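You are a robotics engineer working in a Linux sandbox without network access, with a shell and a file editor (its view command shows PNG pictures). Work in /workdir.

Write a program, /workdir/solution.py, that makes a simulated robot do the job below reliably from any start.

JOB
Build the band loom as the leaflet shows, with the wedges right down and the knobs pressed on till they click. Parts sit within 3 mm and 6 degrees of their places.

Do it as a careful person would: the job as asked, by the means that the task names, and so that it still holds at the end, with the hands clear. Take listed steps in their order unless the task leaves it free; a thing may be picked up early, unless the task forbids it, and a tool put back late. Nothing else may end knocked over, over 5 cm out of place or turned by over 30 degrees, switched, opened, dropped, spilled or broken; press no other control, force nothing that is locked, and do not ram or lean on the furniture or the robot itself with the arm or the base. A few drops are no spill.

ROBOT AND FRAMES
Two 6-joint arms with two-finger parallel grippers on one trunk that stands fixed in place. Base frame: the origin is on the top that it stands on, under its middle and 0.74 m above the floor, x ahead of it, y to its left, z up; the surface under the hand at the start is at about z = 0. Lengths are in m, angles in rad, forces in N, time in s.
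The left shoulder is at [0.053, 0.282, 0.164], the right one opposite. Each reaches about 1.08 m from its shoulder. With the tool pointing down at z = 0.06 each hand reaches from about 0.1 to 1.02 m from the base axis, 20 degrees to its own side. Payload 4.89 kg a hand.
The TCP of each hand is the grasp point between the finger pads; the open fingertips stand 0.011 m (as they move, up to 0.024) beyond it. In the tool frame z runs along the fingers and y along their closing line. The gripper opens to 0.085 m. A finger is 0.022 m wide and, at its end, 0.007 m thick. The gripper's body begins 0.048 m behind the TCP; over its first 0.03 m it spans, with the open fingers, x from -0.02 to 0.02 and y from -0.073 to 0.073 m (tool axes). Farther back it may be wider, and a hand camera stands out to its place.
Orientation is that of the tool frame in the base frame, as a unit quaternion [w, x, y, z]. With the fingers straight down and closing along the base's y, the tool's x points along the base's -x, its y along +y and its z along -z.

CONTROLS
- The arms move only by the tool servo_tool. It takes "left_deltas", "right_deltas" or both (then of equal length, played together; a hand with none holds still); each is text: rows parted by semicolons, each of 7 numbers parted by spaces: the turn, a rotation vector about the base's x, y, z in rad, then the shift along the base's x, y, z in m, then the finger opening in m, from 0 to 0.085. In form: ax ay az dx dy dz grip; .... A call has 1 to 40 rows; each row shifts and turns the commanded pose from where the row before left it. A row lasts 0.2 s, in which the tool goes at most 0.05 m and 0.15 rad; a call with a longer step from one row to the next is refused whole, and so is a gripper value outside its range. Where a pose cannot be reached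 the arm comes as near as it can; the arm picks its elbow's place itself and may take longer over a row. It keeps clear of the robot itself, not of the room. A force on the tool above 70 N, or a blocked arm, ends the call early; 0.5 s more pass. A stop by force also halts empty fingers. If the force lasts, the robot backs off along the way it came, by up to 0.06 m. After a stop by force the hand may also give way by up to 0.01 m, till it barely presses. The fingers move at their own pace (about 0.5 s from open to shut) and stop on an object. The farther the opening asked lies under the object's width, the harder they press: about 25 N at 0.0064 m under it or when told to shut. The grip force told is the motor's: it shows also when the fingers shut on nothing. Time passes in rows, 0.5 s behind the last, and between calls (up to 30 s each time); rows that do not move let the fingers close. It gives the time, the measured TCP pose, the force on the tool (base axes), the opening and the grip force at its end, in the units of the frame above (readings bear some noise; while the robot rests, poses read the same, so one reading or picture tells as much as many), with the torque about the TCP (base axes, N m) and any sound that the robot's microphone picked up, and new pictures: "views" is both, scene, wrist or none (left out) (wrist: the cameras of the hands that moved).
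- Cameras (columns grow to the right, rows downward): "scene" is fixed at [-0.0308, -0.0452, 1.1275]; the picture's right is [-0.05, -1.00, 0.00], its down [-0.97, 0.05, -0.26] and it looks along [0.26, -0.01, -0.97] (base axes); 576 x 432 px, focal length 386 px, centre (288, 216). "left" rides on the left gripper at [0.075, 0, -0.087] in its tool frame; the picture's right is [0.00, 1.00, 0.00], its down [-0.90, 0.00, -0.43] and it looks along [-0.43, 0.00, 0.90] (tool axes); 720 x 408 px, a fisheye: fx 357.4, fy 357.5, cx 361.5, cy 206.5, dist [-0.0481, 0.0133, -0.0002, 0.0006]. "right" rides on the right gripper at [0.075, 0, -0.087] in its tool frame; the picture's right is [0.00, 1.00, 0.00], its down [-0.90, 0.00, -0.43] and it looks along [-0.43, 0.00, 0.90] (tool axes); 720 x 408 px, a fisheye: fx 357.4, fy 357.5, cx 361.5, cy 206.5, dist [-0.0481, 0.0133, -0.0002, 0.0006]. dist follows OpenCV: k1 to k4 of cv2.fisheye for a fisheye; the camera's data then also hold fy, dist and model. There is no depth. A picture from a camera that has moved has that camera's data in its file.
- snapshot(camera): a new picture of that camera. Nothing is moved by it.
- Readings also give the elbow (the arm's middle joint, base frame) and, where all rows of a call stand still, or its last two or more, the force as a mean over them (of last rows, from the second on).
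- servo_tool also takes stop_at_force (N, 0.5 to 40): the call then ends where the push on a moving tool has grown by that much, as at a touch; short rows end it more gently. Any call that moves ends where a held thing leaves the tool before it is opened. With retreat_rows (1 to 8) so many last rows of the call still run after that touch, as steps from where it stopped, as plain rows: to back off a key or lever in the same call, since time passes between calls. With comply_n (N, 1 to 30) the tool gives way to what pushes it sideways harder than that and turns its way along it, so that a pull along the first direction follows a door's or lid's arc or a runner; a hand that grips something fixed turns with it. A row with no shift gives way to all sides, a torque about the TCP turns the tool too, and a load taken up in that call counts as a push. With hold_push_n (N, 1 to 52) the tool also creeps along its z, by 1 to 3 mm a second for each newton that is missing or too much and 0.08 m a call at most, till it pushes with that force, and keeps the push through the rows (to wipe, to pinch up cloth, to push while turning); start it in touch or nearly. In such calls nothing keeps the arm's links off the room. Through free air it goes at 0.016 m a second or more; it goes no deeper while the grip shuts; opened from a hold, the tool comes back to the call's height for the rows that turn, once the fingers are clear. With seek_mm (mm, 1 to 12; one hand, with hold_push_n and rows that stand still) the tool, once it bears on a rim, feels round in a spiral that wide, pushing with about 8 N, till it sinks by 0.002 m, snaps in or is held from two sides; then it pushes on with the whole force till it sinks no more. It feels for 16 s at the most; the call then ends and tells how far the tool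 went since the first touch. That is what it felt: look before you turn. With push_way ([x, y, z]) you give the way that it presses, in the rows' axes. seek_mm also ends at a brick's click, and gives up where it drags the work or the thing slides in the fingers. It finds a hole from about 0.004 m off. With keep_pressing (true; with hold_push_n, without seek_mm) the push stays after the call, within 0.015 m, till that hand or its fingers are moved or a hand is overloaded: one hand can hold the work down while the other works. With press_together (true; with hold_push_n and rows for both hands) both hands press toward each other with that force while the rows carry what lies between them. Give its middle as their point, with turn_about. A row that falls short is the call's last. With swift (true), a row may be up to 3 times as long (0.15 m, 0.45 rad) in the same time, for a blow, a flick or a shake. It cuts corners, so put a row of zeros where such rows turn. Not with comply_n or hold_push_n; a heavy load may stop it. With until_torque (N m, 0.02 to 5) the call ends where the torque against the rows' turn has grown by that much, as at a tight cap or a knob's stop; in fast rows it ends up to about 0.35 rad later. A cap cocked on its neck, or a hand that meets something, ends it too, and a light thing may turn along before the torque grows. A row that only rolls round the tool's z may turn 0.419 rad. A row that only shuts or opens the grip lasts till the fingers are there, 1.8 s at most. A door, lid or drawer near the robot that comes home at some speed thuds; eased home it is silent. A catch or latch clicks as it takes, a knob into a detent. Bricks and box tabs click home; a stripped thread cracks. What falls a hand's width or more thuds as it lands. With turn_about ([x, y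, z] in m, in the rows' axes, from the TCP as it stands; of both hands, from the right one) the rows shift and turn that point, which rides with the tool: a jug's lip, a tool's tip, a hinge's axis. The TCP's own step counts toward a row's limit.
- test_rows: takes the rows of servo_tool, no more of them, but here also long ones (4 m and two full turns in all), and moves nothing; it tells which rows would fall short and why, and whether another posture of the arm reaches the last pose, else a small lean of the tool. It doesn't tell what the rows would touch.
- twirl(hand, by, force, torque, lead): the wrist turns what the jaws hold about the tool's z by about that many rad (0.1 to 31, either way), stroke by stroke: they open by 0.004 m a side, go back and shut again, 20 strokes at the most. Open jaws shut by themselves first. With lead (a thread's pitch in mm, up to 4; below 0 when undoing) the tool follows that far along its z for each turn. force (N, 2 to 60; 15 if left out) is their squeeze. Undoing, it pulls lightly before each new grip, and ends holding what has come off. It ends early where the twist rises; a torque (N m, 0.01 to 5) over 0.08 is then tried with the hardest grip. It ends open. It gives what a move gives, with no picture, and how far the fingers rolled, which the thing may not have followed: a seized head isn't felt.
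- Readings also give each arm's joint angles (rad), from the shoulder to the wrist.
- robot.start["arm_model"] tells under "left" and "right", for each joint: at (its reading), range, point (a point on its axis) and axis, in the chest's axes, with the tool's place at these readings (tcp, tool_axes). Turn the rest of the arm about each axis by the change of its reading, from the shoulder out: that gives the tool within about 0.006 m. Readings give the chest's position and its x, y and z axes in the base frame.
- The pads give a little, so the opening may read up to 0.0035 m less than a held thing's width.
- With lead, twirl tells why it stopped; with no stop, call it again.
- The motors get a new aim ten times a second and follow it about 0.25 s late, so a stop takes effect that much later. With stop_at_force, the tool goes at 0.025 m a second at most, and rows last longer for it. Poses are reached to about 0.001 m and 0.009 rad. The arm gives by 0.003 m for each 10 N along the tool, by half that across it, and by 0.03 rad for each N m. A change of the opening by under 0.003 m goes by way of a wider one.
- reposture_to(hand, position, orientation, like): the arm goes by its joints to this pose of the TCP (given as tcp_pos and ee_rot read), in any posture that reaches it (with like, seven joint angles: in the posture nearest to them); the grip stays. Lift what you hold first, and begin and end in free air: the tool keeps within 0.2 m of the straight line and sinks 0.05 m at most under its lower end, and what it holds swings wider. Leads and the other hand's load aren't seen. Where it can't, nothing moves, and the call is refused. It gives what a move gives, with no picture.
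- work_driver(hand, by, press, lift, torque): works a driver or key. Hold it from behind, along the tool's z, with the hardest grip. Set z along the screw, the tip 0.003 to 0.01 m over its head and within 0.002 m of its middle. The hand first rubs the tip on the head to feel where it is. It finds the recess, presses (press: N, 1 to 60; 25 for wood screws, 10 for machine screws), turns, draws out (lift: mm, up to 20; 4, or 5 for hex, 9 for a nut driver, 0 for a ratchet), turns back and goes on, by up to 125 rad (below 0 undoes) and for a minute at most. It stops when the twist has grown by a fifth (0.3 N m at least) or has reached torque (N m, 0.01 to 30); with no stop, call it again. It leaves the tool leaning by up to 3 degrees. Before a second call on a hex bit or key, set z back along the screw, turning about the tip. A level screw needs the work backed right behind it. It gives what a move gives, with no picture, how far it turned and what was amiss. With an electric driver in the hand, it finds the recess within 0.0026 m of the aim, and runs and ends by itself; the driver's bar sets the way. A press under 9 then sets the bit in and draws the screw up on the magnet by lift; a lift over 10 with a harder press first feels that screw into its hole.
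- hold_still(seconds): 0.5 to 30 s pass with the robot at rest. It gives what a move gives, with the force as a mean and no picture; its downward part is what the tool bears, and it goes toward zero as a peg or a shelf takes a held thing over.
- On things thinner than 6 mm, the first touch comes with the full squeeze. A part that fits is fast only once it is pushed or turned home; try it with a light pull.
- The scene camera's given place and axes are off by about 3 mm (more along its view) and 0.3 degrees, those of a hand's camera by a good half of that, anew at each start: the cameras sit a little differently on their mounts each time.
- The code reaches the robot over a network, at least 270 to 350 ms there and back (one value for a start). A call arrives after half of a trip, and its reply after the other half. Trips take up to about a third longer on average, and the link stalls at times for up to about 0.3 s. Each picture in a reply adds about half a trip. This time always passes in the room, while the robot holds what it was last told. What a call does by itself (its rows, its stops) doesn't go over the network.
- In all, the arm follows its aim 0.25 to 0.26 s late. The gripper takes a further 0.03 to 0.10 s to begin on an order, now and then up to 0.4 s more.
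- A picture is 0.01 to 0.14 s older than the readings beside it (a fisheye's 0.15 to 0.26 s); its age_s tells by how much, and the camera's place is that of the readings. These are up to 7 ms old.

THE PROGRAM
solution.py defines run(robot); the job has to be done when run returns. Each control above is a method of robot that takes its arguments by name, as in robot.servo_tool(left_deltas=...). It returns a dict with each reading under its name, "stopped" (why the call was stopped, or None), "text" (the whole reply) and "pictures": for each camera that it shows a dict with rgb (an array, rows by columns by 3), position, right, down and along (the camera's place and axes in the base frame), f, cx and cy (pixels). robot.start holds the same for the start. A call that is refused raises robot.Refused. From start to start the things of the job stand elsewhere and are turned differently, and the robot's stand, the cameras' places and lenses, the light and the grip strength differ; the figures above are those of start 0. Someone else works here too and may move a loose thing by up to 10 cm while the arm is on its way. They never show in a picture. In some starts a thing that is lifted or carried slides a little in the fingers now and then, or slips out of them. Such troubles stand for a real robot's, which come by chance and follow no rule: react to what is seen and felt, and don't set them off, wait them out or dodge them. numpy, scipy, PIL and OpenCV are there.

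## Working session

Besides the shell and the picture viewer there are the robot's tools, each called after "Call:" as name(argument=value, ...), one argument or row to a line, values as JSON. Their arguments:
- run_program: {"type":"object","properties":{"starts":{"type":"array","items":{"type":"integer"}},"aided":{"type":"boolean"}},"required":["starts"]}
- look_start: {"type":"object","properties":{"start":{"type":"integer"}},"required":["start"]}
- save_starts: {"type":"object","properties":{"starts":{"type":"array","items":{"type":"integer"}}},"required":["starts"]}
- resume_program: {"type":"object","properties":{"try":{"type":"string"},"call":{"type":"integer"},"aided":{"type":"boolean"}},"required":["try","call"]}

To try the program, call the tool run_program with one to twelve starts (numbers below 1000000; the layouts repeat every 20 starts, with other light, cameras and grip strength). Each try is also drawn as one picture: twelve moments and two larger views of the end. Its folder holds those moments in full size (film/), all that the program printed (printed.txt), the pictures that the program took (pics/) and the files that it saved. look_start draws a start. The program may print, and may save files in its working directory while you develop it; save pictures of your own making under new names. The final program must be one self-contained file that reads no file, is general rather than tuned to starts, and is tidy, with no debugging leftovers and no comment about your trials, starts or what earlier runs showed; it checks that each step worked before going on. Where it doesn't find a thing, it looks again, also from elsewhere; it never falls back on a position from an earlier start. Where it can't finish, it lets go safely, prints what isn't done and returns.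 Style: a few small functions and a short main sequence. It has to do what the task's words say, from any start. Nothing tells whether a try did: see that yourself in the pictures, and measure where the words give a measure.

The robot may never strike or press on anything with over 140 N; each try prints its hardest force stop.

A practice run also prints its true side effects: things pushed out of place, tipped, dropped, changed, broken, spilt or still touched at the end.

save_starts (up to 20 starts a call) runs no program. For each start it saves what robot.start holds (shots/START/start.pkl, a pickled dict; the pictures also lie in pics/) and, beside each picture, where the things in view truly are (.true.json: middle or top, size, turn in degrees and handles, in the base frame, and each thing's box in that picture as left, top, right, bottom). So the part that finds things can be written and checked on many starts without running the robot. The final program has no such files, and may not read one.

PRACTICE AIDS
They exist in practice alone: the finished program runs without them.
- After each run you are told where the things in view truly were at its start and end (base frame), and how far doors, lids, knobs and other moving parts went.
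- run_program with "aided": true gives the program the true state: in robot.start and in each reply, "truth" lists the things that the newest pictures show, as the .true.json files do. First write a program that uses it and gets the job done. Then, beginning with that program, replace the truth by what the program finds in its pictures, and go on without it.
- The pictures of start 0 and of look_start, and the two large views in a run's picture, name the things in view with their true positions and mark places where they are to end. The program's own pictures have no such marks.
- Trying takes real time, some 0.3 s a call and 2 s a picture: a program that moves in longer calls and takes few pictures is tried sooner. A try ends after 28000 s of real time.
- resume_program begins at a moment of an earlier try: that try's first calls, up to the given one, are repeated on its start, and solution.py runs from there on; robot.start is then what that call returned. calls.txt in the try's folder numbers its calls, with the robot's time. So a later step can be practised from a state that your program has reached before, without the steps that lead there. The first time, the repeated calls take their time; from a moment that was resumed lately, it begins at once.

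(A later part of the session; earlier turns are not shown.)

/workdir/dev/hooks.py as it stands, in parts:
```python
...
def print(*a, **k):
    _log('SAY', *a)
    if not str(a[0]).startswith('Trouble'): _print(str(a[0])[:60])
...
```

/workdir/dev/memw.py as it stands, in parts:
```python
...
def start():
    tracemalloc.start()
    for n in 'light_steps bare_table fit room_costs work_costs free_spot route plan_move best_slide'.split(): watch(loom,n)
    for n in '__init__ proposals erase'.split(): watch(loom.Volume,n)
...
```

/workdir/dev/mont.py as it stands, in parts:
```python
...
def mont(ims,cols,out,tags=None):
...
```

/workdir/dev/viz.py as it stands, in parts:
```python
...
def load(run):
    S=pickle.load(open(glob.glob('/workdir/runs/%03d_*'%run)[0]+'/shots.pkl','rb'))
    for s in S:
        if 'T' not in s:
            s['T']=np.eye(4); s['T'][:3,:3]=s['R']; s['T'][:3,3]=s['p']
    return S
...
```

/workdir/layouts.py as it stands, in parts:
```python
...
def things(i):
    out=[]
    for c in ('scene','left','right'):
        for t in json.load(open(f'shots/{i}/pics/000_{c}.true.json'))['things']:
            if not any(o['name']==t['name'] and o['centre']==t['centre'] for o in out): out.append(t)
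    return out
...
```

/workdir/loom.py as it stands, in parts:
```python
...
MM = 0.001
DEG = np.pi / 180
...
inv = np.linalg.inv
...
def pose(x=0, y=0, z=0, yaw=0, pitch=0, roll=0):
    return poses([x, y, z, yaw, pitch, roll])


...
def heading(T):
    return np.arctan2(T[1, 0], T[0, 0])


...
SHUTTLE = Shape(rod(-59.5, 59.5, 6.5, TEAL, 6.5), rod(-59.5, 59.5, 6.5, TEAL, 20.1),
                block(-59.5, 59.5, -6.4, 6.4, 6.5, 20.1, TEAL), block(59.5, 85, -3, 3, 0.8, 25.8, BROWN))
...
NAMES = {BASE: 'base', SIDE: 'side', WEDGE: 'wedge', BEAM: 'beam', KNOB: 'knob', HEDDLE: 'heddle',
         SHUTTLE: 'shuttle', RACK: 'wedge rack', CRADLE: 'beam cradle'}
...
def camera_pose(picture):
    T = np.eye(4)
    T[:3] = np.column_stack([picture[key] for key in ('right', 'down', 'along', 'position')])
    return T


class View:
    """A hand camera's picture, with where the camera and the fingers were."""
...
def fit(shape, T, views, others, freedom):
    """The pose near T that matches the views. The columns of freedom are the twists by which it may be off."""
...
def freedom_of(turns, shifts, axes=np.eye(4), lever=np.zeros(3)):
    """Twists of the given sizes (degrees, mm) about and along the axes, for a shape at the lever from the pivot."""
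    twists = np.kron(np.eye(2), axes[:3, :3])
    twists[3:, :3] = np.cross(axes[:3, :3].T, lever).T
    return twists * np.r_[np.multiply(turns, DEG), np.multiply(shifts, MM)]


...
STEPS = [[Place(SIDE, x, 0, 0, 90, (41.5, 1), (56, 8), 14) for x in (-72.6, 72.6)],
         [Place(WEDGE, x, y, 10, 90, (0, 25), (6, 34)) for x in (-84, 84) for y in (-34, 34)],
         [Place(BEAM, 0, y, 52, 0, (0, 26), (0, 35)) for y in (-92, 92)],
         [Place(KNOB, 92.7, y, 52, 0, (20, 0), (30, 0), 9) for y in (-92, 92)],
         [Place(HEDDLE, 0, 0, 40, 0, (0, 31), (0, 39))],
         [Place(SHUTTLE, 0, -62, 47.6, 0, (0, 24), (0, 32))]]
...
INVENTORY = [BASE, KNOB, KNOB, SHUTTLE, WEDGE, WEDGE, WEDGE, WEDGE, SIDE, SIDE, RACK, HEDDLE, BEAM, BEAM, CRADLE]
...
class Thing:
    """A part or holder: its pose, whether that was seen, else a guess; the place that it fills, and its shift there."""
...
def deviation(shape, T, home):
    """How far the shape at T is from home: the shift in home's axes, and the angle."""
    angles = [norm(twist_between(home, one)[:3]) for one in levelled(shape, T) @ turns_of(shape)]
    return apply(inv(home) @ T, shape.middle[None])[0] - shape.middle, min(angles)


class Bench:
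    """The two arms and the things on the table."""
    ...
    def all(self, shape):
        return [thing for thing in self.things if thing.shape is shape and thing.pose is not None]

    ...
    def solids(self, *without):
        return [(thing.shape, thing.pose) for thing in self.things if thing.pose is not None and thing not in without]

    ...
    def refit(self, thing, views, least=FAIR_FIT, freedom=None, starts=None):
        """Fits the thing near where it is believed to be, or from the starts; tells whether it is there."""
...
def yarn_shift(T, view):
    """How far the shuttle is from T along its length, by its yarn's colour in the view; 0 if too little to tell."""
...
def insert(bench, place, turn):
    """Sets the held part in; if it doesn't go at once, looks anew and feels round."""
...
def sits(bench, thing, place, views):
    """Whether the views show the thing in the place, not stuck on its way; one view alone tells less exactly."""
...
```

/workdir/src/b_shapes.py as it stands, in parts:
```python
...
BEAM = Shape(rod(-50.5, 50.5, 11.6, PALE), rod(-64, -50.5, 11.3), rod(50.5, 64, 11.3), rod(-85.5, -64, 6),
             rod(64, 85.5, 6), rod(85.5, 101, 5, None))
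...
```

View /workdir/runs/038_start320/film.png

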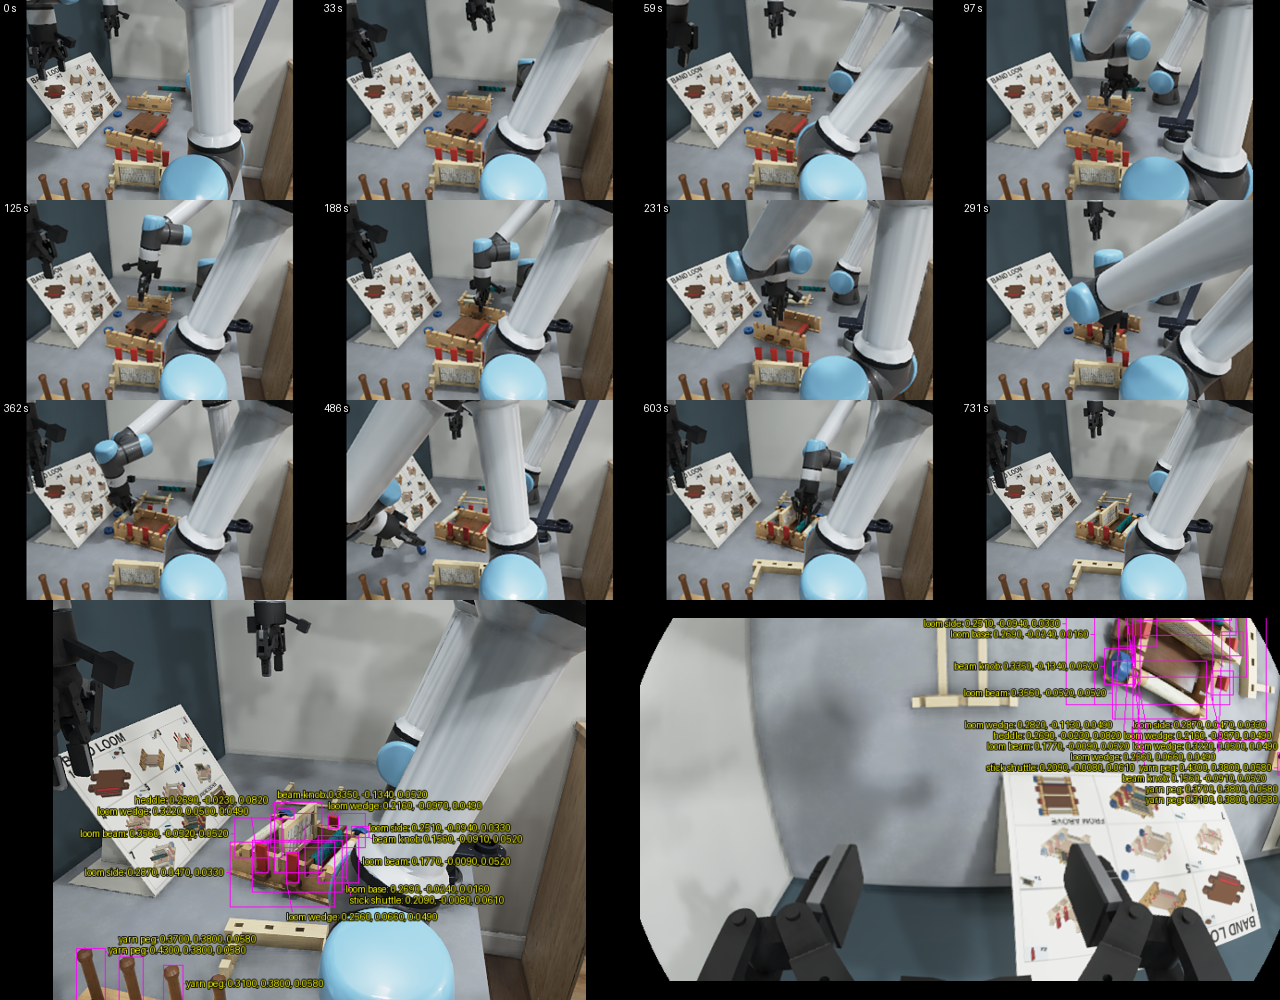

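```bash
cd /workdir; cat dev/mont.py; cat src/i_bench.py | sed -n '/def refit/,/def look_again/p'; sed -n '/def seat/,/^$/p;/def look_again/,/^$/p;/def look_around/,/^$/p' src/i_bench.py
```

```text
import pickle,sys,numpy as np,cv2
def mont(ims,cols,out,tags=None):
    h,w=ims[0].shape[:2]; rows=(len(ims)+cols-1)//cols
    W=np.zeros((rows*h,cols*w,3),np.uint8)
    for i,im in enumerate(ims):
        im=np.ascontiguousarray(im).copy()
        if tags: cv2.putText(im,str(tags[i]),(5,18),0,0.55,(255,255,0),2)
        W[i//cols*h:i//cols*h+im.shape[0],i%cols*w:i%cols*w+im.shape[1]]=im
    cv2.imwrite(out,W[...,::-1])
    def refit(self, thing, views, least=FAIR_FIT, freedom=None, starts=None):
        """Fits the thing near where it is believed to be, or from the starts; tells whether it is there."""
        shape, members = self.model(thing)
        others = self.solids(*members)
        if thing is self.base:
            found = best_fit(shape, thing.pose @ JOLTS, views, others, freedom_of((0, 0, 3), (5, 5, 1.5)), SURE_FIT)
            found.pose[2, 3] = 0  # a height off the table is the camera's error
        else:
            freedom = freedom_of(*freedom or LOOSENESS.get(shape, FLAT))
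            found = best_fit(shape, [thing.pose] if starts is None else starts, views, others, freedom)
        there = found.quality > least and not (shape is BEAM and reversal(found.pose, views, others) > 1.5)
        if there:
            self.move(thing, found.pose)
        return there

    def hints(self, thing):
        """Poses that the things found so far suggest for the thing."""
        hints = [T for T in (thing.pose, thing.guess) if T is not None]
        if thing.shape is BEAM:
            hints += [beam.pose @ pose(y=y * MM) for beam in self.all(BEAM) if beam.seen for y in (-55, 55)]
        if thing.shape is CRADLE:
            hints += [pose(*beam.pose[:2, 3], 0, heading(beam.pose)) for beam in self.all(BEAM)]
        places = [place for place in self.free_places() if place.shape is thing.shape]
        return hints + [self.base.pose @ T for place in places for T in place.stages]

    def locate(self, volume, things):
        """Checks the things against the views, and searches for those that aren't where they were."""
        for thing in things:
            thing.seen = thing.seen and self.refit(thing, volume.nearest(thing.pose), GOOD_FIT)
        for thing in self.things:
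            if (self.base if thing.place else thing).seen:
                volume.erase(thing.shape, thing.pose)
        for thing in things:
            if not thing.seen:
                shape, members = self.model(thing)
                others = [(other.shape, other.pose) for other in self.things if other.seen and other not in members]
                found = search(shape, volume, others, self.hints(thing), thing.pose)
                thing.seen, thing.guess = found.quality > GOOD_FIT, found.pose
                if thing.seen or thing.pose is None:
                    flip = shape is BEAM and reversal(found.pose, volume.nearest(found.pose), others) > 0
                    self.move(thing, levelled(shape, found.pose @ HALF_TURNS[int(flip)]))
                    volume.erase(shape, thing.pose)
        self.clutter *= grown(heights_of(self.solids()), 25 * MM) == 0

    def look_again(self, thing, T):
    def seat(self, thing, place, slack=0.0):
        """Notes the thing as being in the place if its pose says so; tells whether it does."""
        home = self.base.pose @ place.home
        shift, angle = deviation(thing.shape, thing.pose, home)
        if norm(shift / np.add(PLAY.get(thing.shape, 3), slack)) < 1 * MM and angle < 6 * DEG:
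            thing.place, thing.pose, thing.shift = place, home, shift[0]
        return thing.place is place

    def look_around(self, point, distance, count):
        options = {hand: self.viewpoints(hand, point, distance, count) for hand in HANDS}
        hand = max(HANDS, key=lambda hand: options[hand][1] + 0.3 * (hand == self.arm.hand))
        return [self.view_from(hand, tool) for tool in options[hand][0]]

    def look_again(self, thing, T):
        """Looks round a pose of the thing from close by; locates it, and the base and loose things near there."""
        point = apply(T, thing.shape.middle[None])[0] * [1, 1, 0]
        views = self.look_around(point, 0.28, 4)
        near = [other for other in self.things if not other.place and (other is thing or norm(
            (apply(other.pose, other.shape.outline) - point)[:, :2], axis=1).min() < 0.11)]
        if views:
            near.sort(key=lambda other: (other is not self.base, other is not thing))
            self.locate(Volume(views, point + NEARBY), near)
```

```bash
cd /workdir; cat > dev/pm.py <<'E'
"""pm.py RUN START first last [scale cols]: montage of a try's pictures"""
import sys,glob,os,cv2; sys.path.insert(0,'/workdir/dev'); from mont import mont
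r,s,a,b=map(int,sys.argv[1:5]); k=float(sys.argv[5]) if len(sys.argv)>5 else .6; c=int(sys.argv[6]) if len(sys.argv)>6 else 3
F=[f for f in sorted(glob.glob('/workdir/runs/%03d_start%d/pics/*.png'%(r,s))) if a<=int(os.path.basename(f)[:3])<=b]
if os.path.exists('a.png'): os.remove('a.png')
mont([cv2.resize(cv2.imread(f)[...,::-1],(int(720*k),int(408*k)),interpolation=cv2.INTER_AREA) for f in F],c,'a.png',[os.path.basename(f)[:5] for f in F])
E
python dev/pm.py 38 320 266 321; for s in 328 334 338 322 324 327 325; do echo $s; ls runs/038_start$s/pics/*.png | sed 's/.*\///; s/_\(.\).*/\1/' | tr '\n' ' '; echo; done
```

```text
328
000l 000r 000s 006r 008r 011r 013r 018r 020r 023r 028l 032l 035l 037l 040l 043l 045l 048l 053r 056r 059r 065l 077r 085r 088r 099r 106r 109r 113r 116r 122r 126r 130r 132r 138r 143r 146r 151r 164r 166r 172r 177r 179r 185r 190r 192r 198r 203r 206r 212r 220r 222r 227r 230r 234r 242r 244r 250r 253r 257r 265r 267r 272r 277r 280r 285r 292r 295r 297r 299r 301r 304r 307r 309r 311r 319r 329r 331r 333r 336r 344r 346r 348r 
334
000l 000r 000s 006r 008r 011r 013r 018r 020r 023r 028l 032l 035l 038l 040l 045r 048r 051r 054r 065r 076r 084r 086r 093r 096r 101r 103r 110r 113r 118r 120r 126r 131r 133r 139r 144r 147r 152r 158r 160r 164r 167r 169r 171r 174r 179r 185r 187r 192r 198r 200r 211r 217r 222r 224r 230r 233r 237r 245r 247r 252r 255r 260r 267r 269r 275r 280r 284r 289r 296r 299r 301r 303r 305r 308r 311r 313r 315r 323r 332r 340r 350r 352r 354r 
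338
000l 000r 000s 006r 008r 011r 013r 016r 018r 023r 028l 032l 035l 037l 040l 043l 046l 049l 053r 056r 058r 064l 072l 076r 089l 096l 099l 103l 108r 120l 127l 130l 135l 137l 143l 148l 150l 156l 161l 164l 169l 175l 178l 180l 182l 185l 187l 193l 198l 200l 206l 211l 213l 219l 224l 227r 233r 236r 240r 249r 252l 259l 262l 266l 275l 277l 282l 288l 290l 301r 306r 313r 315r 318r 320r 323l 332l 334l 336l 
322
000l 000r 000s 006r 008r 011r 013r 018r 020r 023r 028l 032l 035l 037l 040l 043l 046l 049l 053r 056r 059r 063l 072l 074l 081l 085l 089l 093r 100r 103r 108r 111l 117l 123l 125l 131l 137l 139l 145l 150l 152l 158l 166l 169r 175r 183r 185r 192r 199r 202r 207r 210r 212r 216r 220r 228r 231l 238l 241l 245l 253l 255l 260l 266l 269r 275r 283r 285r 287r 289r 291r 301l 310l 312l 314l 317l 319l 322l 324l 327l 329l 331l 335l 343l 351l 353l 356l 
324
000l 000r 000s 006r 008r 011r 013r 018r 020r 023r 028l 032l 035l 038l 040l 043l 046l 049l 053r 056r 059r 062r 073r 080r 083r 088r 090r 093r 095r 097r 100r 108r 111r 115r 119l 125l 129l 133l 135l 141l 147l 149l 154l 160l 162l 168l 173l 175l 181l 186l 189r 195r 200r 203r 208r 213r 216r 221r 224r 228r 236r 239l 245l 248l 252l 260l 262l 267l 273l 276r 283r 290r 292r 294r 297r 300r 308r 318l 326l 335l 337l 339l 341l 350l 352l 354l 
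327
000l 000r 000s 006r 008r 011r 013r 018r 020r 023r 028l 032l 035l 037l 040l 043l 046l 049l 053r 056r 059r 063l 071l 075r 082r 086r 089r 092r 097r 101l 108l 111l 116l 118l 124l 129l 131l 137l 142l 145l 151l 156l 158l 164l 169l 172l 177l 183l 185l 190l 196l 199r 205r 208r 212r 215r 217r 219r 221r 225l 230l 232l 235l 237l 239l 246l 249l 253l 260l 264r 276l 282l 285l 289l 297l 299l 304l 310l 313r 322r 329r 336r 338r 341r 343r 346r 355r 363r 365r 367r 
325
000l 000r 000s 006r 008r 011r 013r 018r 020r 023r 028l 032l 035l 037l 040l 043l 046l 049l 053r 056r 058r 062r 070r 073r 080r 083r 088r 091r 096r 098r 105r 109r 113r 117l 123l 131l 134l 140l 146l 148l 154l 159l 161l 167l 180l 183r 189r 194r 196r 203r 208r 211r 215r 217r 219r 221r 225r 230r 234r 238r 245r 248r 253r 256r 260r 268r 271l 277l 282l 285r 290r 298r 300r 302r 304r 308l 316l 318l 320l 
```

View /workdir/a.png

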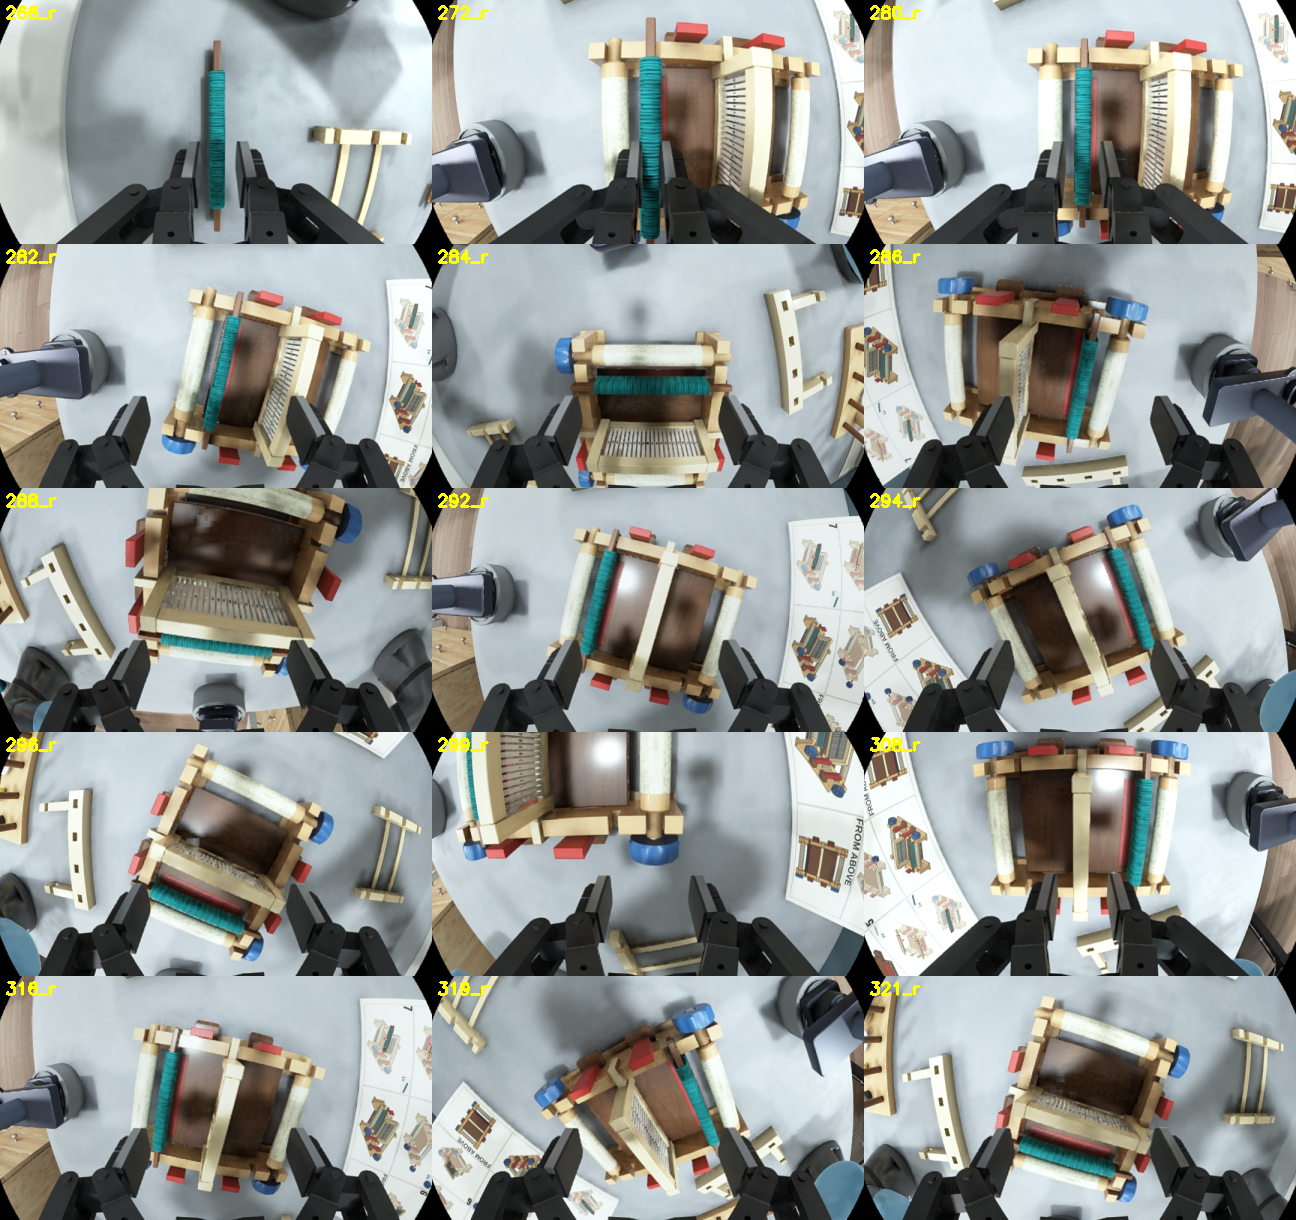

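```bash
cd /workdir; cat dev/t_yarn.py | head -30; sed -n '/^class View/,/^def /p' src/c_view.py | head -90; grep -n "^PLAY\|^FAIR_FIT\|^LOOSENESS\|GOOD_FIT =" -A1 src/*.py; sed -n '/def view/,/^$/p' src/h_arm.py; cat runs/038_start320/pics/280_right.json
```

```text
from viz import *
for d in sorted(sum([glob.glob('/workdir/runs/%03d_*'%int(r)) for r in sys.argv[1:]],[])):
    D=Dump(d); out=[]
    for k,f in enumerate(D.F):
        if f['shape']=='shuttle' and f['who']=='sits':
            V=[D.view(i) for i in f['views']]; T=f['T']
            c=[t['centre'] for v in V for t in v.truth or [] if t['name']=='stick shuttle']
            e=(apply(inv(T),np.array(c[:1]))[0]-SHUTTLE.middle)*1000 if c else [0]*3
            out.append('q%.2f y%s e%s'%(f['result'][1],','.join('%d'%(yarn_shift(T,v)*1000) for v in V),','.join('%d'%round(x) for x in e)))
    print(d[-3:],' | '.join(out))
class View:
    """A hand camera's picture, with where the camera and the fingers were."""

    def __init__(self, picture, hand, tool, opening, correction):
        self.picture, self.hand, self.tool, self.opening = picture, hand, tool, opening
        self.fingers = np.array([slabs_of(box + np.array([[-1], [1]]) * MM) for box in hand_boxes(opening)])
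        self.camera = camera_pose(picture) @ correction
        self.image = cv2.GaussianBlur(np.log(picture['rgb'].astype(np.float32) + 25), (0, 0), 0.6)

    def project(self, points):
        lens = self.picture
        camera = self.camera.astype(points.dtype)
        x, y, z = np.moveaxis((points - camera[:3, 3]) @ camera[:3, :3], -1, 0)
        radius = np.hypot(x, y) + 1e-9
        angle = np.arctan2(radius, z)
        scale = angle * np.polyval(np.r_[lens['dist'][::-1], 1].astype(points.dtype), angle ** 2) / radius
        return np.stack([lens['cx'] + lens['f'] * x * scale, lens['cy'] + lens['fy'] * y * scale], -1)

    def frames(self, pixels, border=3):
        """Whether the pixels lie in the picture and in the lens's circle."""
        size = np.array(self.image.shape[1::-1])
        within = ((pixels > border) & (pixels < size - 1 - border)).all(-1)
        return within & (norm(pixels - size / 2, axis=-1) < size[0] / 2 - border)

    def sees(self, points, things):
        """Whether the points are in view and hidden neither by the fingers nor by the things."""
        clear = self.frames(self.project(points))
        near = [(T, shape.slabs) for shape, T in things if norm(T[:2, 3] - points[0, :2]) < 0.3]
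        for T, slabs in [(self.tool, self.fingers)] + near:
            local = apply(inv(T), np.vstack([points[clear], self.camera[:3, 3]])) @ OCTAGON
            clear[clear] = ~crossed(local[:-1], local[-1], slabs)
        return clear

    @cached_property
    def open_pixels(self):
        """255 where the picture shows something other than the fingers, feet and shoulders."""
        grid = np.dstack(np.meshgrid(*map(np.arange, self.image.shape[1::-1])))
        mask = np.uint8(255 * self.frames(grid))
        for box in hand_boxes(self.opening):
            outline = self.project(apply(self.tool, lattice(box[0] - 2 * MM, box[1] + 2 * MM, 10 * MM)))
            cv2.fillConvexPoly(mask, cv2.convexHull(outline.astype(np.int32)), 0)
        for hand, tool in (self.hand, self.tool), (OTHER[self.hand], parked(OTHER[self.hand])):
            for point in links_of(hand, tool[None])[0][0, :6]:
                outline = self.project(point + 0.075 * unit(lattice([-1] * 3, [1] * 3, 1)))
                if (point - self.camera[:3, 3]) @ self.camera[:3, 2] > 0.075:
                    cv2.fillConvexPoly(mask, cv2.convexHull(outline.astype(np.int32)), 0)
        return mask

    def shows(self, pixels):
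        return sample(self.open_pixels, pixels) > 252

    @cached_property
    def colours(self):
        """How much (0 to 255) each pixel looks like each colour, with the table's grey as the white balance."""
        light = np.log(cv2.GaussianBlur(self.picture['rgb'].astype(np.float32), (0, 0), 0.8) + 10)
        tone = light - light[..., 1:2] * np.float32([1, 0, 1])
        pixels = self.project(lattice((0.12, -0.6, 0), (0.46, 0.6, 0), 5 * MM))
        table = sample(tone, pixels[self.shows(pixels)])
        table = np.vstack([table, np.zeros(3, np.float32)])
        grey = table[np.argsort(table[:, 0] - table[:, 2])[len(table) // 5]]  # wood is warmer than the table
        for tolerance in (0.1, 0.05):
            grey = np.median(np.vstack([grey, table[norm((table - grey)[:, ::2], axis=1) < tolerance]]), 0)
        red, bright, blue = np.moveaxis(tone - grey, -1, 0)
        hue, strength = np.arctan2(blue, red) / DEG, np.hypot(red, blue)
        layers = [np.exp(-(((hue - middle + 180) % 360 - 180) / spread) ** 4) * ramp(strength, least)
                  for middle, spread, least in HUES]
        neutral = 1 - ramp(strength, 0.08)
        layers[WOOD] = np.maximum(layers[WOOD], 0.7 * layers[BROWN])  # as it looks in the shade
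        layers[PALE] = np.maximum(layers[PALE] * ramp(bright, 0, 0.2), neutral * ramp(bright, 0.2, 0.08))
        layers.append(neutral * ramp(bright, -1, 0.1) * ramp(-bright, -0.25, 0.05))
        return [np.uint8(255 * layer) for layer in layers]


src/e_search.py:7:LOOSENESS = {WEDGE: ((2, 2, 8), (3, 3, 0))}
src/e_search.py-8-
--
src/i_bench.py:8:PLAY = {BEAM: (7, 4, 4), KNOB: (9, 3, 3), HEDDLE: (5, 3, 3), SHUTTLE: (8, 3, 3)}  # mm about a seat; others have 3
src/i_bench.py-9-
    def view(self):
        picture = self.robot.snapshot(camera=self.hand)['pictures'][self.hand]
        return View(picture, self.hand, self.tool, self.width, self.correction)

{"position": [0.215, 0.0219, 0.2446], "right": [0.9747, -0.2232, -0.0032], "down": [-0.2219, -0.9706, 0.0931], "along": [-0.0238, -0.09, -0.9957], "f": 357.4, "cx": 361.5, "cy": 206.5, "fy": 357.5, "dist": [-0.0481, 0.0133, -0.0002, 0.0006], "model": "fisheye", "age_s": 0.159}
```

```bash
cd /workdir; sed -n '/^def camera_pose/,/^$/p' src/*.py; grep -n "CAMERA\b" src/*.py | head; grep -n "_FIT\b" src/d_fit.py | head -3; grep -n "correction" src/*.py; sed -n '/^def best_fit/,/^$/p;/^def fit/,/^$/p' src/*.py; sed -n '/^class Bench/,/def terrain/p' src/i_bench.py;  sed -n '/def model/,/^$/p;/def move/,/^$/p' src/i_bench.py
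```

```text
def camera_pose(picture):
    T = np.eye(4)
    T[:3] = np.column_stack([picture[key] for key in ('right', 'down', 'along', 'position')])
    return T

src/c_view.py:28:    def __init__(self, picture, hand, tool, opening, correction):
src/c_view.py:31:        self.camera = camera_pose(picture) @ correction
src/e_search.py:121:    Gives the base's pose and the corrections."""
src/e_search.py:143:    corrections = [moved(np.eye(4), camera_freedom @ step[6 + 6 * index:12 + 6 * index]) for index in range(2)]
src/e_search.py:144:    return moved(T, base_freedom @ step[:6]), dict(zip(views, corrections))
src/h_arm.py:16:        self.correction, self.opening = np.eye(4), 0.085
src/h_arm.py:102:        return View(picture, self.hand, self.tool, self.width, self.correction)
src/i_bench.py:208:        self.base.pose, corrections = calibrate((found if found.quality > GOOD_FIT else find_base()).pose, views)
src/i_bench.py:211:            arm.correction = arm.correction @ corrections[hand]
src/i_bench.py:213:                view.camera = view.camera @ corrections[hand]
def fit(shape, T, views, others, freedom):
    """The pose near T that matches the views. The columns of freedom are the twists by which it may be off."""
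    step = rough_fit(shape, T, views, others, freedom)
    for width in (2.5, 1.5, 1.0):
        rows, contrast = all_profiles(shape, moved(T, freedom @ step), views, others, 5)
        offsets, weights = nearest_edges(contrast, width)
        change = solve(rows @ freedom, offsets, weights / 4, -step, width)
        step = step + change
    matched = weights * np.exp(-0.5 * ((offsets - rows @ freedom @ change) / 0.7) ** 2)
    return Fit(moved(T, freedom @ step), quality_of(matched, unit(rows[:, 3:5])), len(matched))

def best_fit(shape, starts, views, others, freedom, enough=1.0):
    """The fit from the first start, unless it falls short of enough and one from another start is clearly better."""
    first = fit(shape, starts[0], views, others, freedom)
    rivals = [fit(shape, T, views, others, freedom) for T in starts[1:] if first.quality < enough]
    return max([first, *rivals], key=lambda found: found.quality + 0.07 * (found is first))

class Bench:
    """The two arms and the things on the table."""

    def __init__(self, robot):
        self.robot, self.arms = robot, {hand: Arm(robot, hand) for hand in HANDS}
        self.arm = self.arms['right']
        self.things = [Thing(shape) for shape in INVENTORY]
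        self.base = self.focus = self.things[0]  # the focus is the thing in work
        self.site, self.explored, self.has_room, self.wall, self.failures = None, False, False, -np.inf, []
        self.fixed, self.clutter = np.zeros((2, *CELLS), np.float32)

    def all(self, shape):
        return [thing for thing in self.things if thing.shape is shape and thing.pose is not None]

    def loose(self):
        return [thing for thing in self.things if thing.shape in STANDS and not thing.place]

    def mounted(self):
        return [thing for thing in self.things if thing.place]

    def free_places(self):
        return [place for place in sum(STEPS, []) if place not in [thing.place for thing in self.things]]

    def seat(self, thing, place, slack=0.0):
        """Notes the thing as being in the place if its pose says so; tells whether it does."""
        home = self.base.pose @ place.home
        shift, angle = deviation(thing.shape, thing.pose, home)
        if norm(shift / np.add(PLAY.get(thing.shape, 3), slack)) < 1 * MM and angle < 6 * DEG:
            thing.place, thing.pose, thing.shift = place, home, shift[0]
        return thing.place is place

    def move(self, thing, T):
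        """Notes a thing's new pose; the mounted parts go along with the base."""
        thing.pose = T
        for part in self.mounted() if thing is self.base else ():
            part.pose = T @ part.place.home

    def model(self, thing):
        """The shape to look for, and the things that it is made of: the base counts with the mounted parts."""
        if thing is self.base:
            return loom_with(tuple(part.place for part in self.mounted())), [thing] + self.mounted()
        return thing.shape, [thing]

    def solids(self, *without):
        return [(thing.shape, thing.pose) for thing in self.things if thing.pose is not None and thing not in without]

    def terrain(self, *without, also=()):
    def move(self, thing, T):
        """Notes a thing's new pose; the mounted parts go along with the base."""
        thing.pose = T
        for part in self.mounted() if thing is self.base else ():
            part.pose = T @ part.place.home

    def model(self, thing):
        """The shape to look for, and the things that it is made of: the base counts with the mounted parts."""
        if thing is self.base:
            return loom_with(tuple(part.place for part in self.mounted())), [thing] + self.mounted()
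        return thing.shape, [thing]
```

```bash
cd /workdir; cat > dev/t_replay.py <<'E'
"""replays sits() on a plain try's pictures"""
import sys,json,glob,pickle; sys.path.insert(0,'/workdir'); import loom; from loom import *
S=pickle.load(open('/workdir/shots/0/start.pkl','rb'))
def view(r,s,n,opening):
    f=glob.glob('/workdir/runs/%03d_start%d/pics/%03d_*.png'%(r,s,n))[0]; hand=f.split('_')[-1][:-4]
    p=json.load(open(f[:-3]+'json')); p['rgb']=cv2.imread(f)[...,::-1].copy(); p['dist']=np.array(p['dist'])
    T=np.eye(4); T[:3,3]=S[hand+'_tcp_pos']; T[:3,:3]=Rotation.from_quat(np.roll(S[hand+'_ee_rot'],-1)).as_matrix()
    tool=camera_pose(p)@inv(inv(T)@camera_pose(S['pictures'][hand]))
    return View(p,hand,tool,opening,np.eye(4))
def bench(x,y,yaw,count):
    b=Bench.__new__(Bench); b.things=[Thing(s) for s in INVENTORY]; b.base=b.things[0]; b.base.pose=pose(x*MM,y*MM,0,yaw*DEG)
    for p in count if isinstance(count,list) else sum(STEPS,[])[:count]:
        t=next(t for t in b.things if t.shape is p.shape and not t.place); t.place=p; t.pose=b.base.pose@p.home
    return b
def check(b,t,V):
    p=t.place; ok=b.refit(b.base,V); home=b.base.pose@p.home; alone=len(V)==1
    fr=freedom_of([0.7 if alone else 2]*3,(2,2,1 if alone else 2)); out=[]
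    for st in p.stages:
        f=fit(t.shape,b.base.pose@st,V,b.solids(t),fr); sh,a=deviation(t.shape,f.pose,home); out.append('q%.2f %s %.0f'%(f.quality,np.round(sh*1000,1).tolist(),a/DEG))
    y=[round(yarn_shift(home,v)*1000) for v in V] if t.shape is SHUTTLE else ''
    r=sits(b,t,p,V); t.place=p; t.pose=home
    return '%s base %s sits %s yarn %s | %s'%(NAMES[t.shape],ok,r,y,' | '.join(out))
if __name__=='__main__':
    for s,n,B in (320,280,(269,-24,-104)),(328,292,(312,-206,-17)),(334,296,(363,-352,84)):
        b=bench(*B,12); print(s,check(b,b.all(SHUTTLE)[0],[view(38,s,n,0.022)]))
E
OMP_NUM_THREADS=1 python dev/t_replay.py; grep -n "FAIR_FIT" src/*.py | head -2
```

```text
320 shuttle base True sits True yarn [0] | q0.57 [0.3, -0.0, 0.0] 0 | q0.64 [3.0, -0.4, 9.3] 0 | q0.35 [-0.8, -0.2, 19.0] 0 | q0.50 [2.2, -0.1, 9.2] 7 | q0.46 [1.4, -0.4, 9.3] 7
328 shuttle base True sits False yarn [0] | q0.56 [-0.2, -0.5, -0.1] 0 | q0.58 [-0.1, -0.5, 9.6] 0 | q0.47 [0.3, -0.4, 18.9] 0 | q0.49 [2.3, -0.4, 9.7] 7 | q0.64 [0.6, -0.5, 9.3] 7
334 shuttle base True sits False yarn [0] | q0.44 [-2.0, 0.2, 0.3] 1 | q0.41 [-1.3, 0.2, 9.4] 1 | q0.32 [-0.1, -0.1, 18.8] 0 | q0.25 [5.1, 0.1, 9.1] 8 | q0.53 [-1.0, 0.3, 8.9] 8
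src/e_search.py:5:SURE_FIT, GOOD_FIT, FAIR_FIT = 0.48, 0.38, 0.3
src/e_search.py:127:            if alone.quality < FAIR_FIT:
```

```bash
cd /workdir; python dev/pm.py 38 327 199 276 0.6 3
```

```text
(no output)
```

View /workdir/a.png

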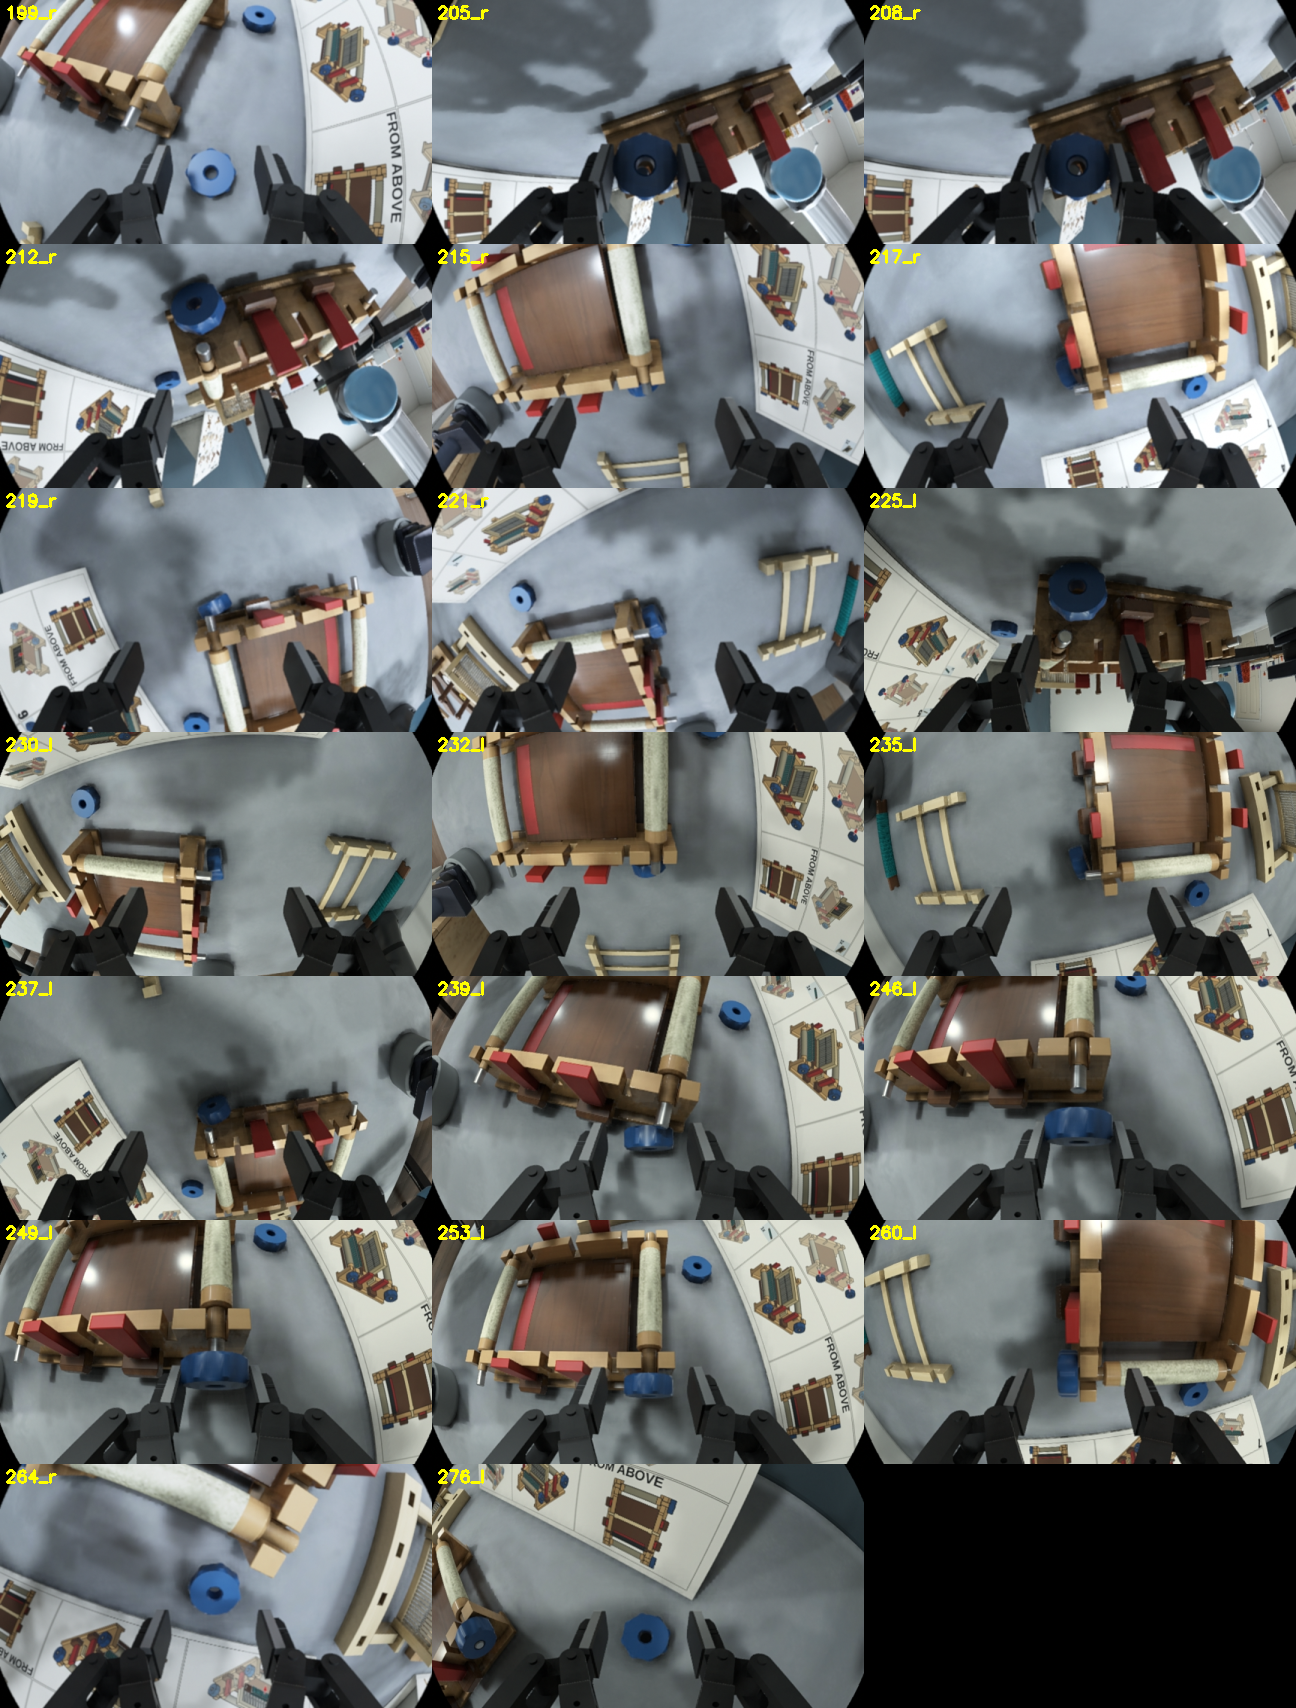

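```bash
cd /workdir; cat > /tmp/k.py <<'E'
import sys; sys.path.insert(0,'/workdir/dev')
from t_replay import *
from mont import mont
b=bench(268,77,-100,8); ims=[]
V0=view(38,327,199,0.051); 
for n,o in (196,.036),(199,.051),(205,.039),(208,.039),(212,.051),(215,.085),(217,.085),(221,.085),(246,.039),(249,.039),(253,.051):
    v=view(38,327,n,o); ok=b.refit(b.base,[v]); B=b.base.pose
    bm=b.all(BEAM)[1]; f=fit(BEAM,bm.pose,[v],b.solids(bm),freedom_of([3,1,0.3],[0,0,1],bm.pose))
    print(n,ok,np.round(B[:2,3]*1000,1),round(heading(B)/DEG,2),'place',np.round((B@STEPS[3][1].home)[:3,3]*1000,1),'tcp in base',np.round((inv(B)@v.tool)[:3,3]*1000,1),np.round(v.tool[:3,3]*1000,1),'beam',np.round((inv(B)@f.pose)[:3,3]*1000,1),round(f.quality,2))
    if n in(205,208,212): ims.append(cv2.resize(np.uint8(255*(v.picture['rgb'][160:380,250:470]/255)**0.55),None,fx=2.5,fy=2.5,interpolation=cv2.INTER_CUBIC))
mont(ims,3,'a.png')
E
rm a.png; OMP_NUM_THREADS=1 python /tmp/k.py; sed -n 200,213p runs/038_start327/calls.txt | tr '\n' ';'; grep -c . runs/038_start327/calls.txt;  sed -n '/^def short_of/,/^def set_down/p' src/j_job.py; sed -n '/def push/,/^$/p;/def bring/,/^$/p;/def release/,/^$/p' src/h_arm.py; grep -n "^KNOB\|^BEAM" -A2 src/b_shapes.py
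```

```text
196 True [262.6  69.8] -103.89 place [329.6 -42.3  52. ] tcp in base [ -2.  -89.8 120. ] [175.9  93.2 120. ] beam [ 0.  92.  52.3] 0.4
199 True [260.5  70.8] -103.93 place [327.5 -41.3  52. ] tcp in base [112.1 168.8  76.6] [397.4 -78.6  76.6] beam [-0.  92.  52.6] 0.3
205 True [265.3  71.5] -104.32 place [331.5 -41.   52. ] tcp in base [141.5  90.7  61.5] [318.2 -88.   61.5] beam [ 0.  92.  51.4] 0.13
208 True [265.7  71.8] -104.24 place [332.  -40.7  52. ] tcp in base [123.9  88.6  61.5] [321.1 -70.1  61.5] beam [ 0.  92.  51.4] 0.1
212 True [267.   79.7] -100.79 place [340.  -28.6  52. ] tcp in base [125.5  97.8 108.8] [339.6 -61.9 108.8] beam [ 0.  92.  52.1] 0.43
215 True [262.7  82. ] -100.72 place [335.9 -26.2  52. ] tcp in base [ 41.8 103.  161.9] [356.1  21.8 161.9] beam [ 0.  92.  52.6] 0.17
217 True [263.7  78. ] -100.82 place [336.7 -30.4  52. ] tcp in base [ 77.2  40.5 162.8] [289.   -5.5 162.8] beam [ 0.  92.  52.6] 0.14
221 True [268.1  82.3] -100.87 place [340.9 -26.   52. ] tcp in base [110.8 140.7 162.9] [385.3 -53.  162.9] beam [ 0.  92.  54.5] 0.22
246 True [263.9  80.5] -100.4 place [337.7 -27.3  52. ] tcp in base [140.3  94.   62.4] [331.  -74.5  62.4] beam [ 0.  92.  52.8] 0.41
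249 True [264.1  80.3] -100.55 place [337.5 -27.7  52. ] tcp in base [119.4  93.1  61.6] [333.7 -54.1  61.6] beam [-0.  92.  53.1] 0.24
253 True [264.7  79.9] -100.56 place [338.2 -28.1  52. ] tcp in base [107.8  91.7 112.2] [335.1 -42.9 112.2] beam [ 0.  92.  52.8] 0.34
200 563.7 s servo_tool;201 564.0 s snapshot;202 565.6 s servo_tool;203 568.2 s servo_tool;204 570.0 s servo_tool;205 572.1 s servo_tool;206 576.7 s servo_tool;207 577.0 s snapshot;208 579.0 s servo_tool;209 580.9 s servo_tool;210 581.1 s snapshot;211 583.5 s servo_tool;212 584.8 s servo_tool;213 586.6 s servo_tool;322
def short_of(arm, home, way, force, overshoot=3 * MM):
    """Pushes the held part along the way till it meets the force; gives the distance by which it is short of home."""
    depth = (home - arm.held.pose)[:3, 3] @ way + overshoot
    return arm.push(way * depth, 2 * MM, force) - overshoot


def sinks_home(arm, home, wiggles):
    """Lowers the held part, with the wiggles while it stops short, and allows for a slide in the fingers."""
    short = short_of(arm, home, -UP, 5)
    for shift, swing in wiggles:
        if short > 5.5 * MM:
            arm.wiggle(shift, swing)
            short = short_of(arm, home, -UP, 9)
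    return short < 11 * MM


def set_down(bench, T, wiggles=()):
    def bring(self, T):
        """Brings the held thing to a pose close by."""
        self.follow([T @ inv(self.offset)], 0.01)

    def push(self, shift, step, force=6):
        """Shifts the tool till it meets the force; gives the distance that was left."""
        goal = pose(*shift) @ self.aim
        self.send(self.twists([goal], max(step, norm(shift) / 39)), stop_at_force=force)
        return (goal[:3, 3] - self.tool[:3, 3]) @ unit(shift)

    def release(self, away=None):
        """Lets go and draws clear."""
        away = way_out(self.tool) if away is None else away
        opening, self.held, self.grasp = self.grasp.opening, None, None
        self.grip(opening)
        self.follow([pose(*HOVER * away) @ self.tool], 0.02)

101:BEAM = Shape(rod(-50.5, 50.5, 11.6, PALE), rod(-64, -50.5, 11.3), rod(50.5, 64, 11.3), rod(-85.5, -64, 6),
102-             rod(64, 85.5, 6), rod(85.5, 101, 5, None))
103-STUB = Shape(rod(87, 101, 5), edges=[[row for row in rod_edges(rod(87, 101, 5)[0][0]) if row[9]]])
104:KNOB = Shape(rod(-8, 8, 19, BLUE), rod(-8, 8, 6, BLUE))
105-HEDDLE = Shape(block(51.5, 63.5, -7, 7, 0, 84), block(-51.5, 51.5, -6, 6, 70, 84),
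106-               block(-51.5, 51.5, -5, 5, 0, 12.5), block(63.5, 86, -4, 4, 0, 30),
```

View /workdir/a.png

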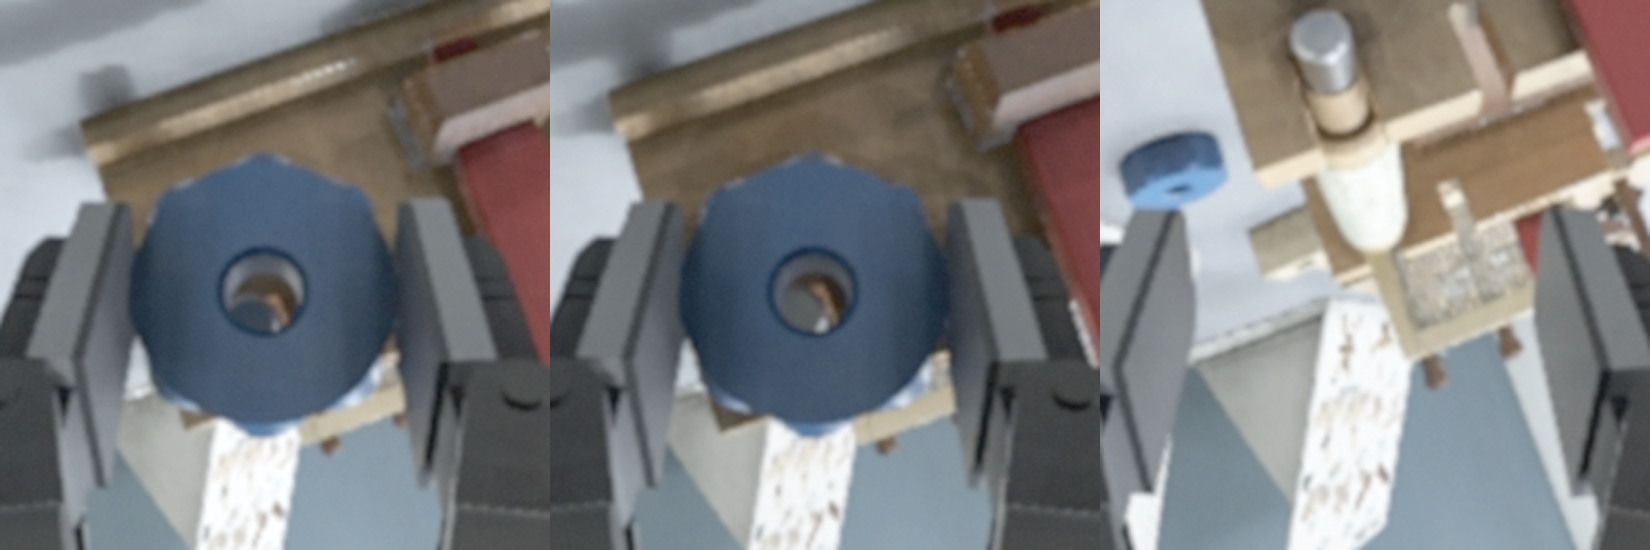

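```bash
cd /workdir; cat > /tmp/m.py <<'E'
import sys,glob,cv2; sys.path.insert(0,'/workdir/dev'); from mont import mont
L=[(324,80),(324,83),(324,88),(324,93),(324,100),(324,115),(338,169),(338,175),(338,180),(334,160),(334,167),(334,174),(325,211),(325,217),(325,225)]
mont([cv2.resize(cv2.imread(glob.glob('/workdir/runs/038_start%d/pics/%03d_*.png'%l)[0])[...,::-1],None,fx=.7,fy=.7,interpolation=cv2.INTER_AREA) for l in L],3,'a.png',L)
E
rm a.png; python /tmp/m.py
```

```text
(no output)
```

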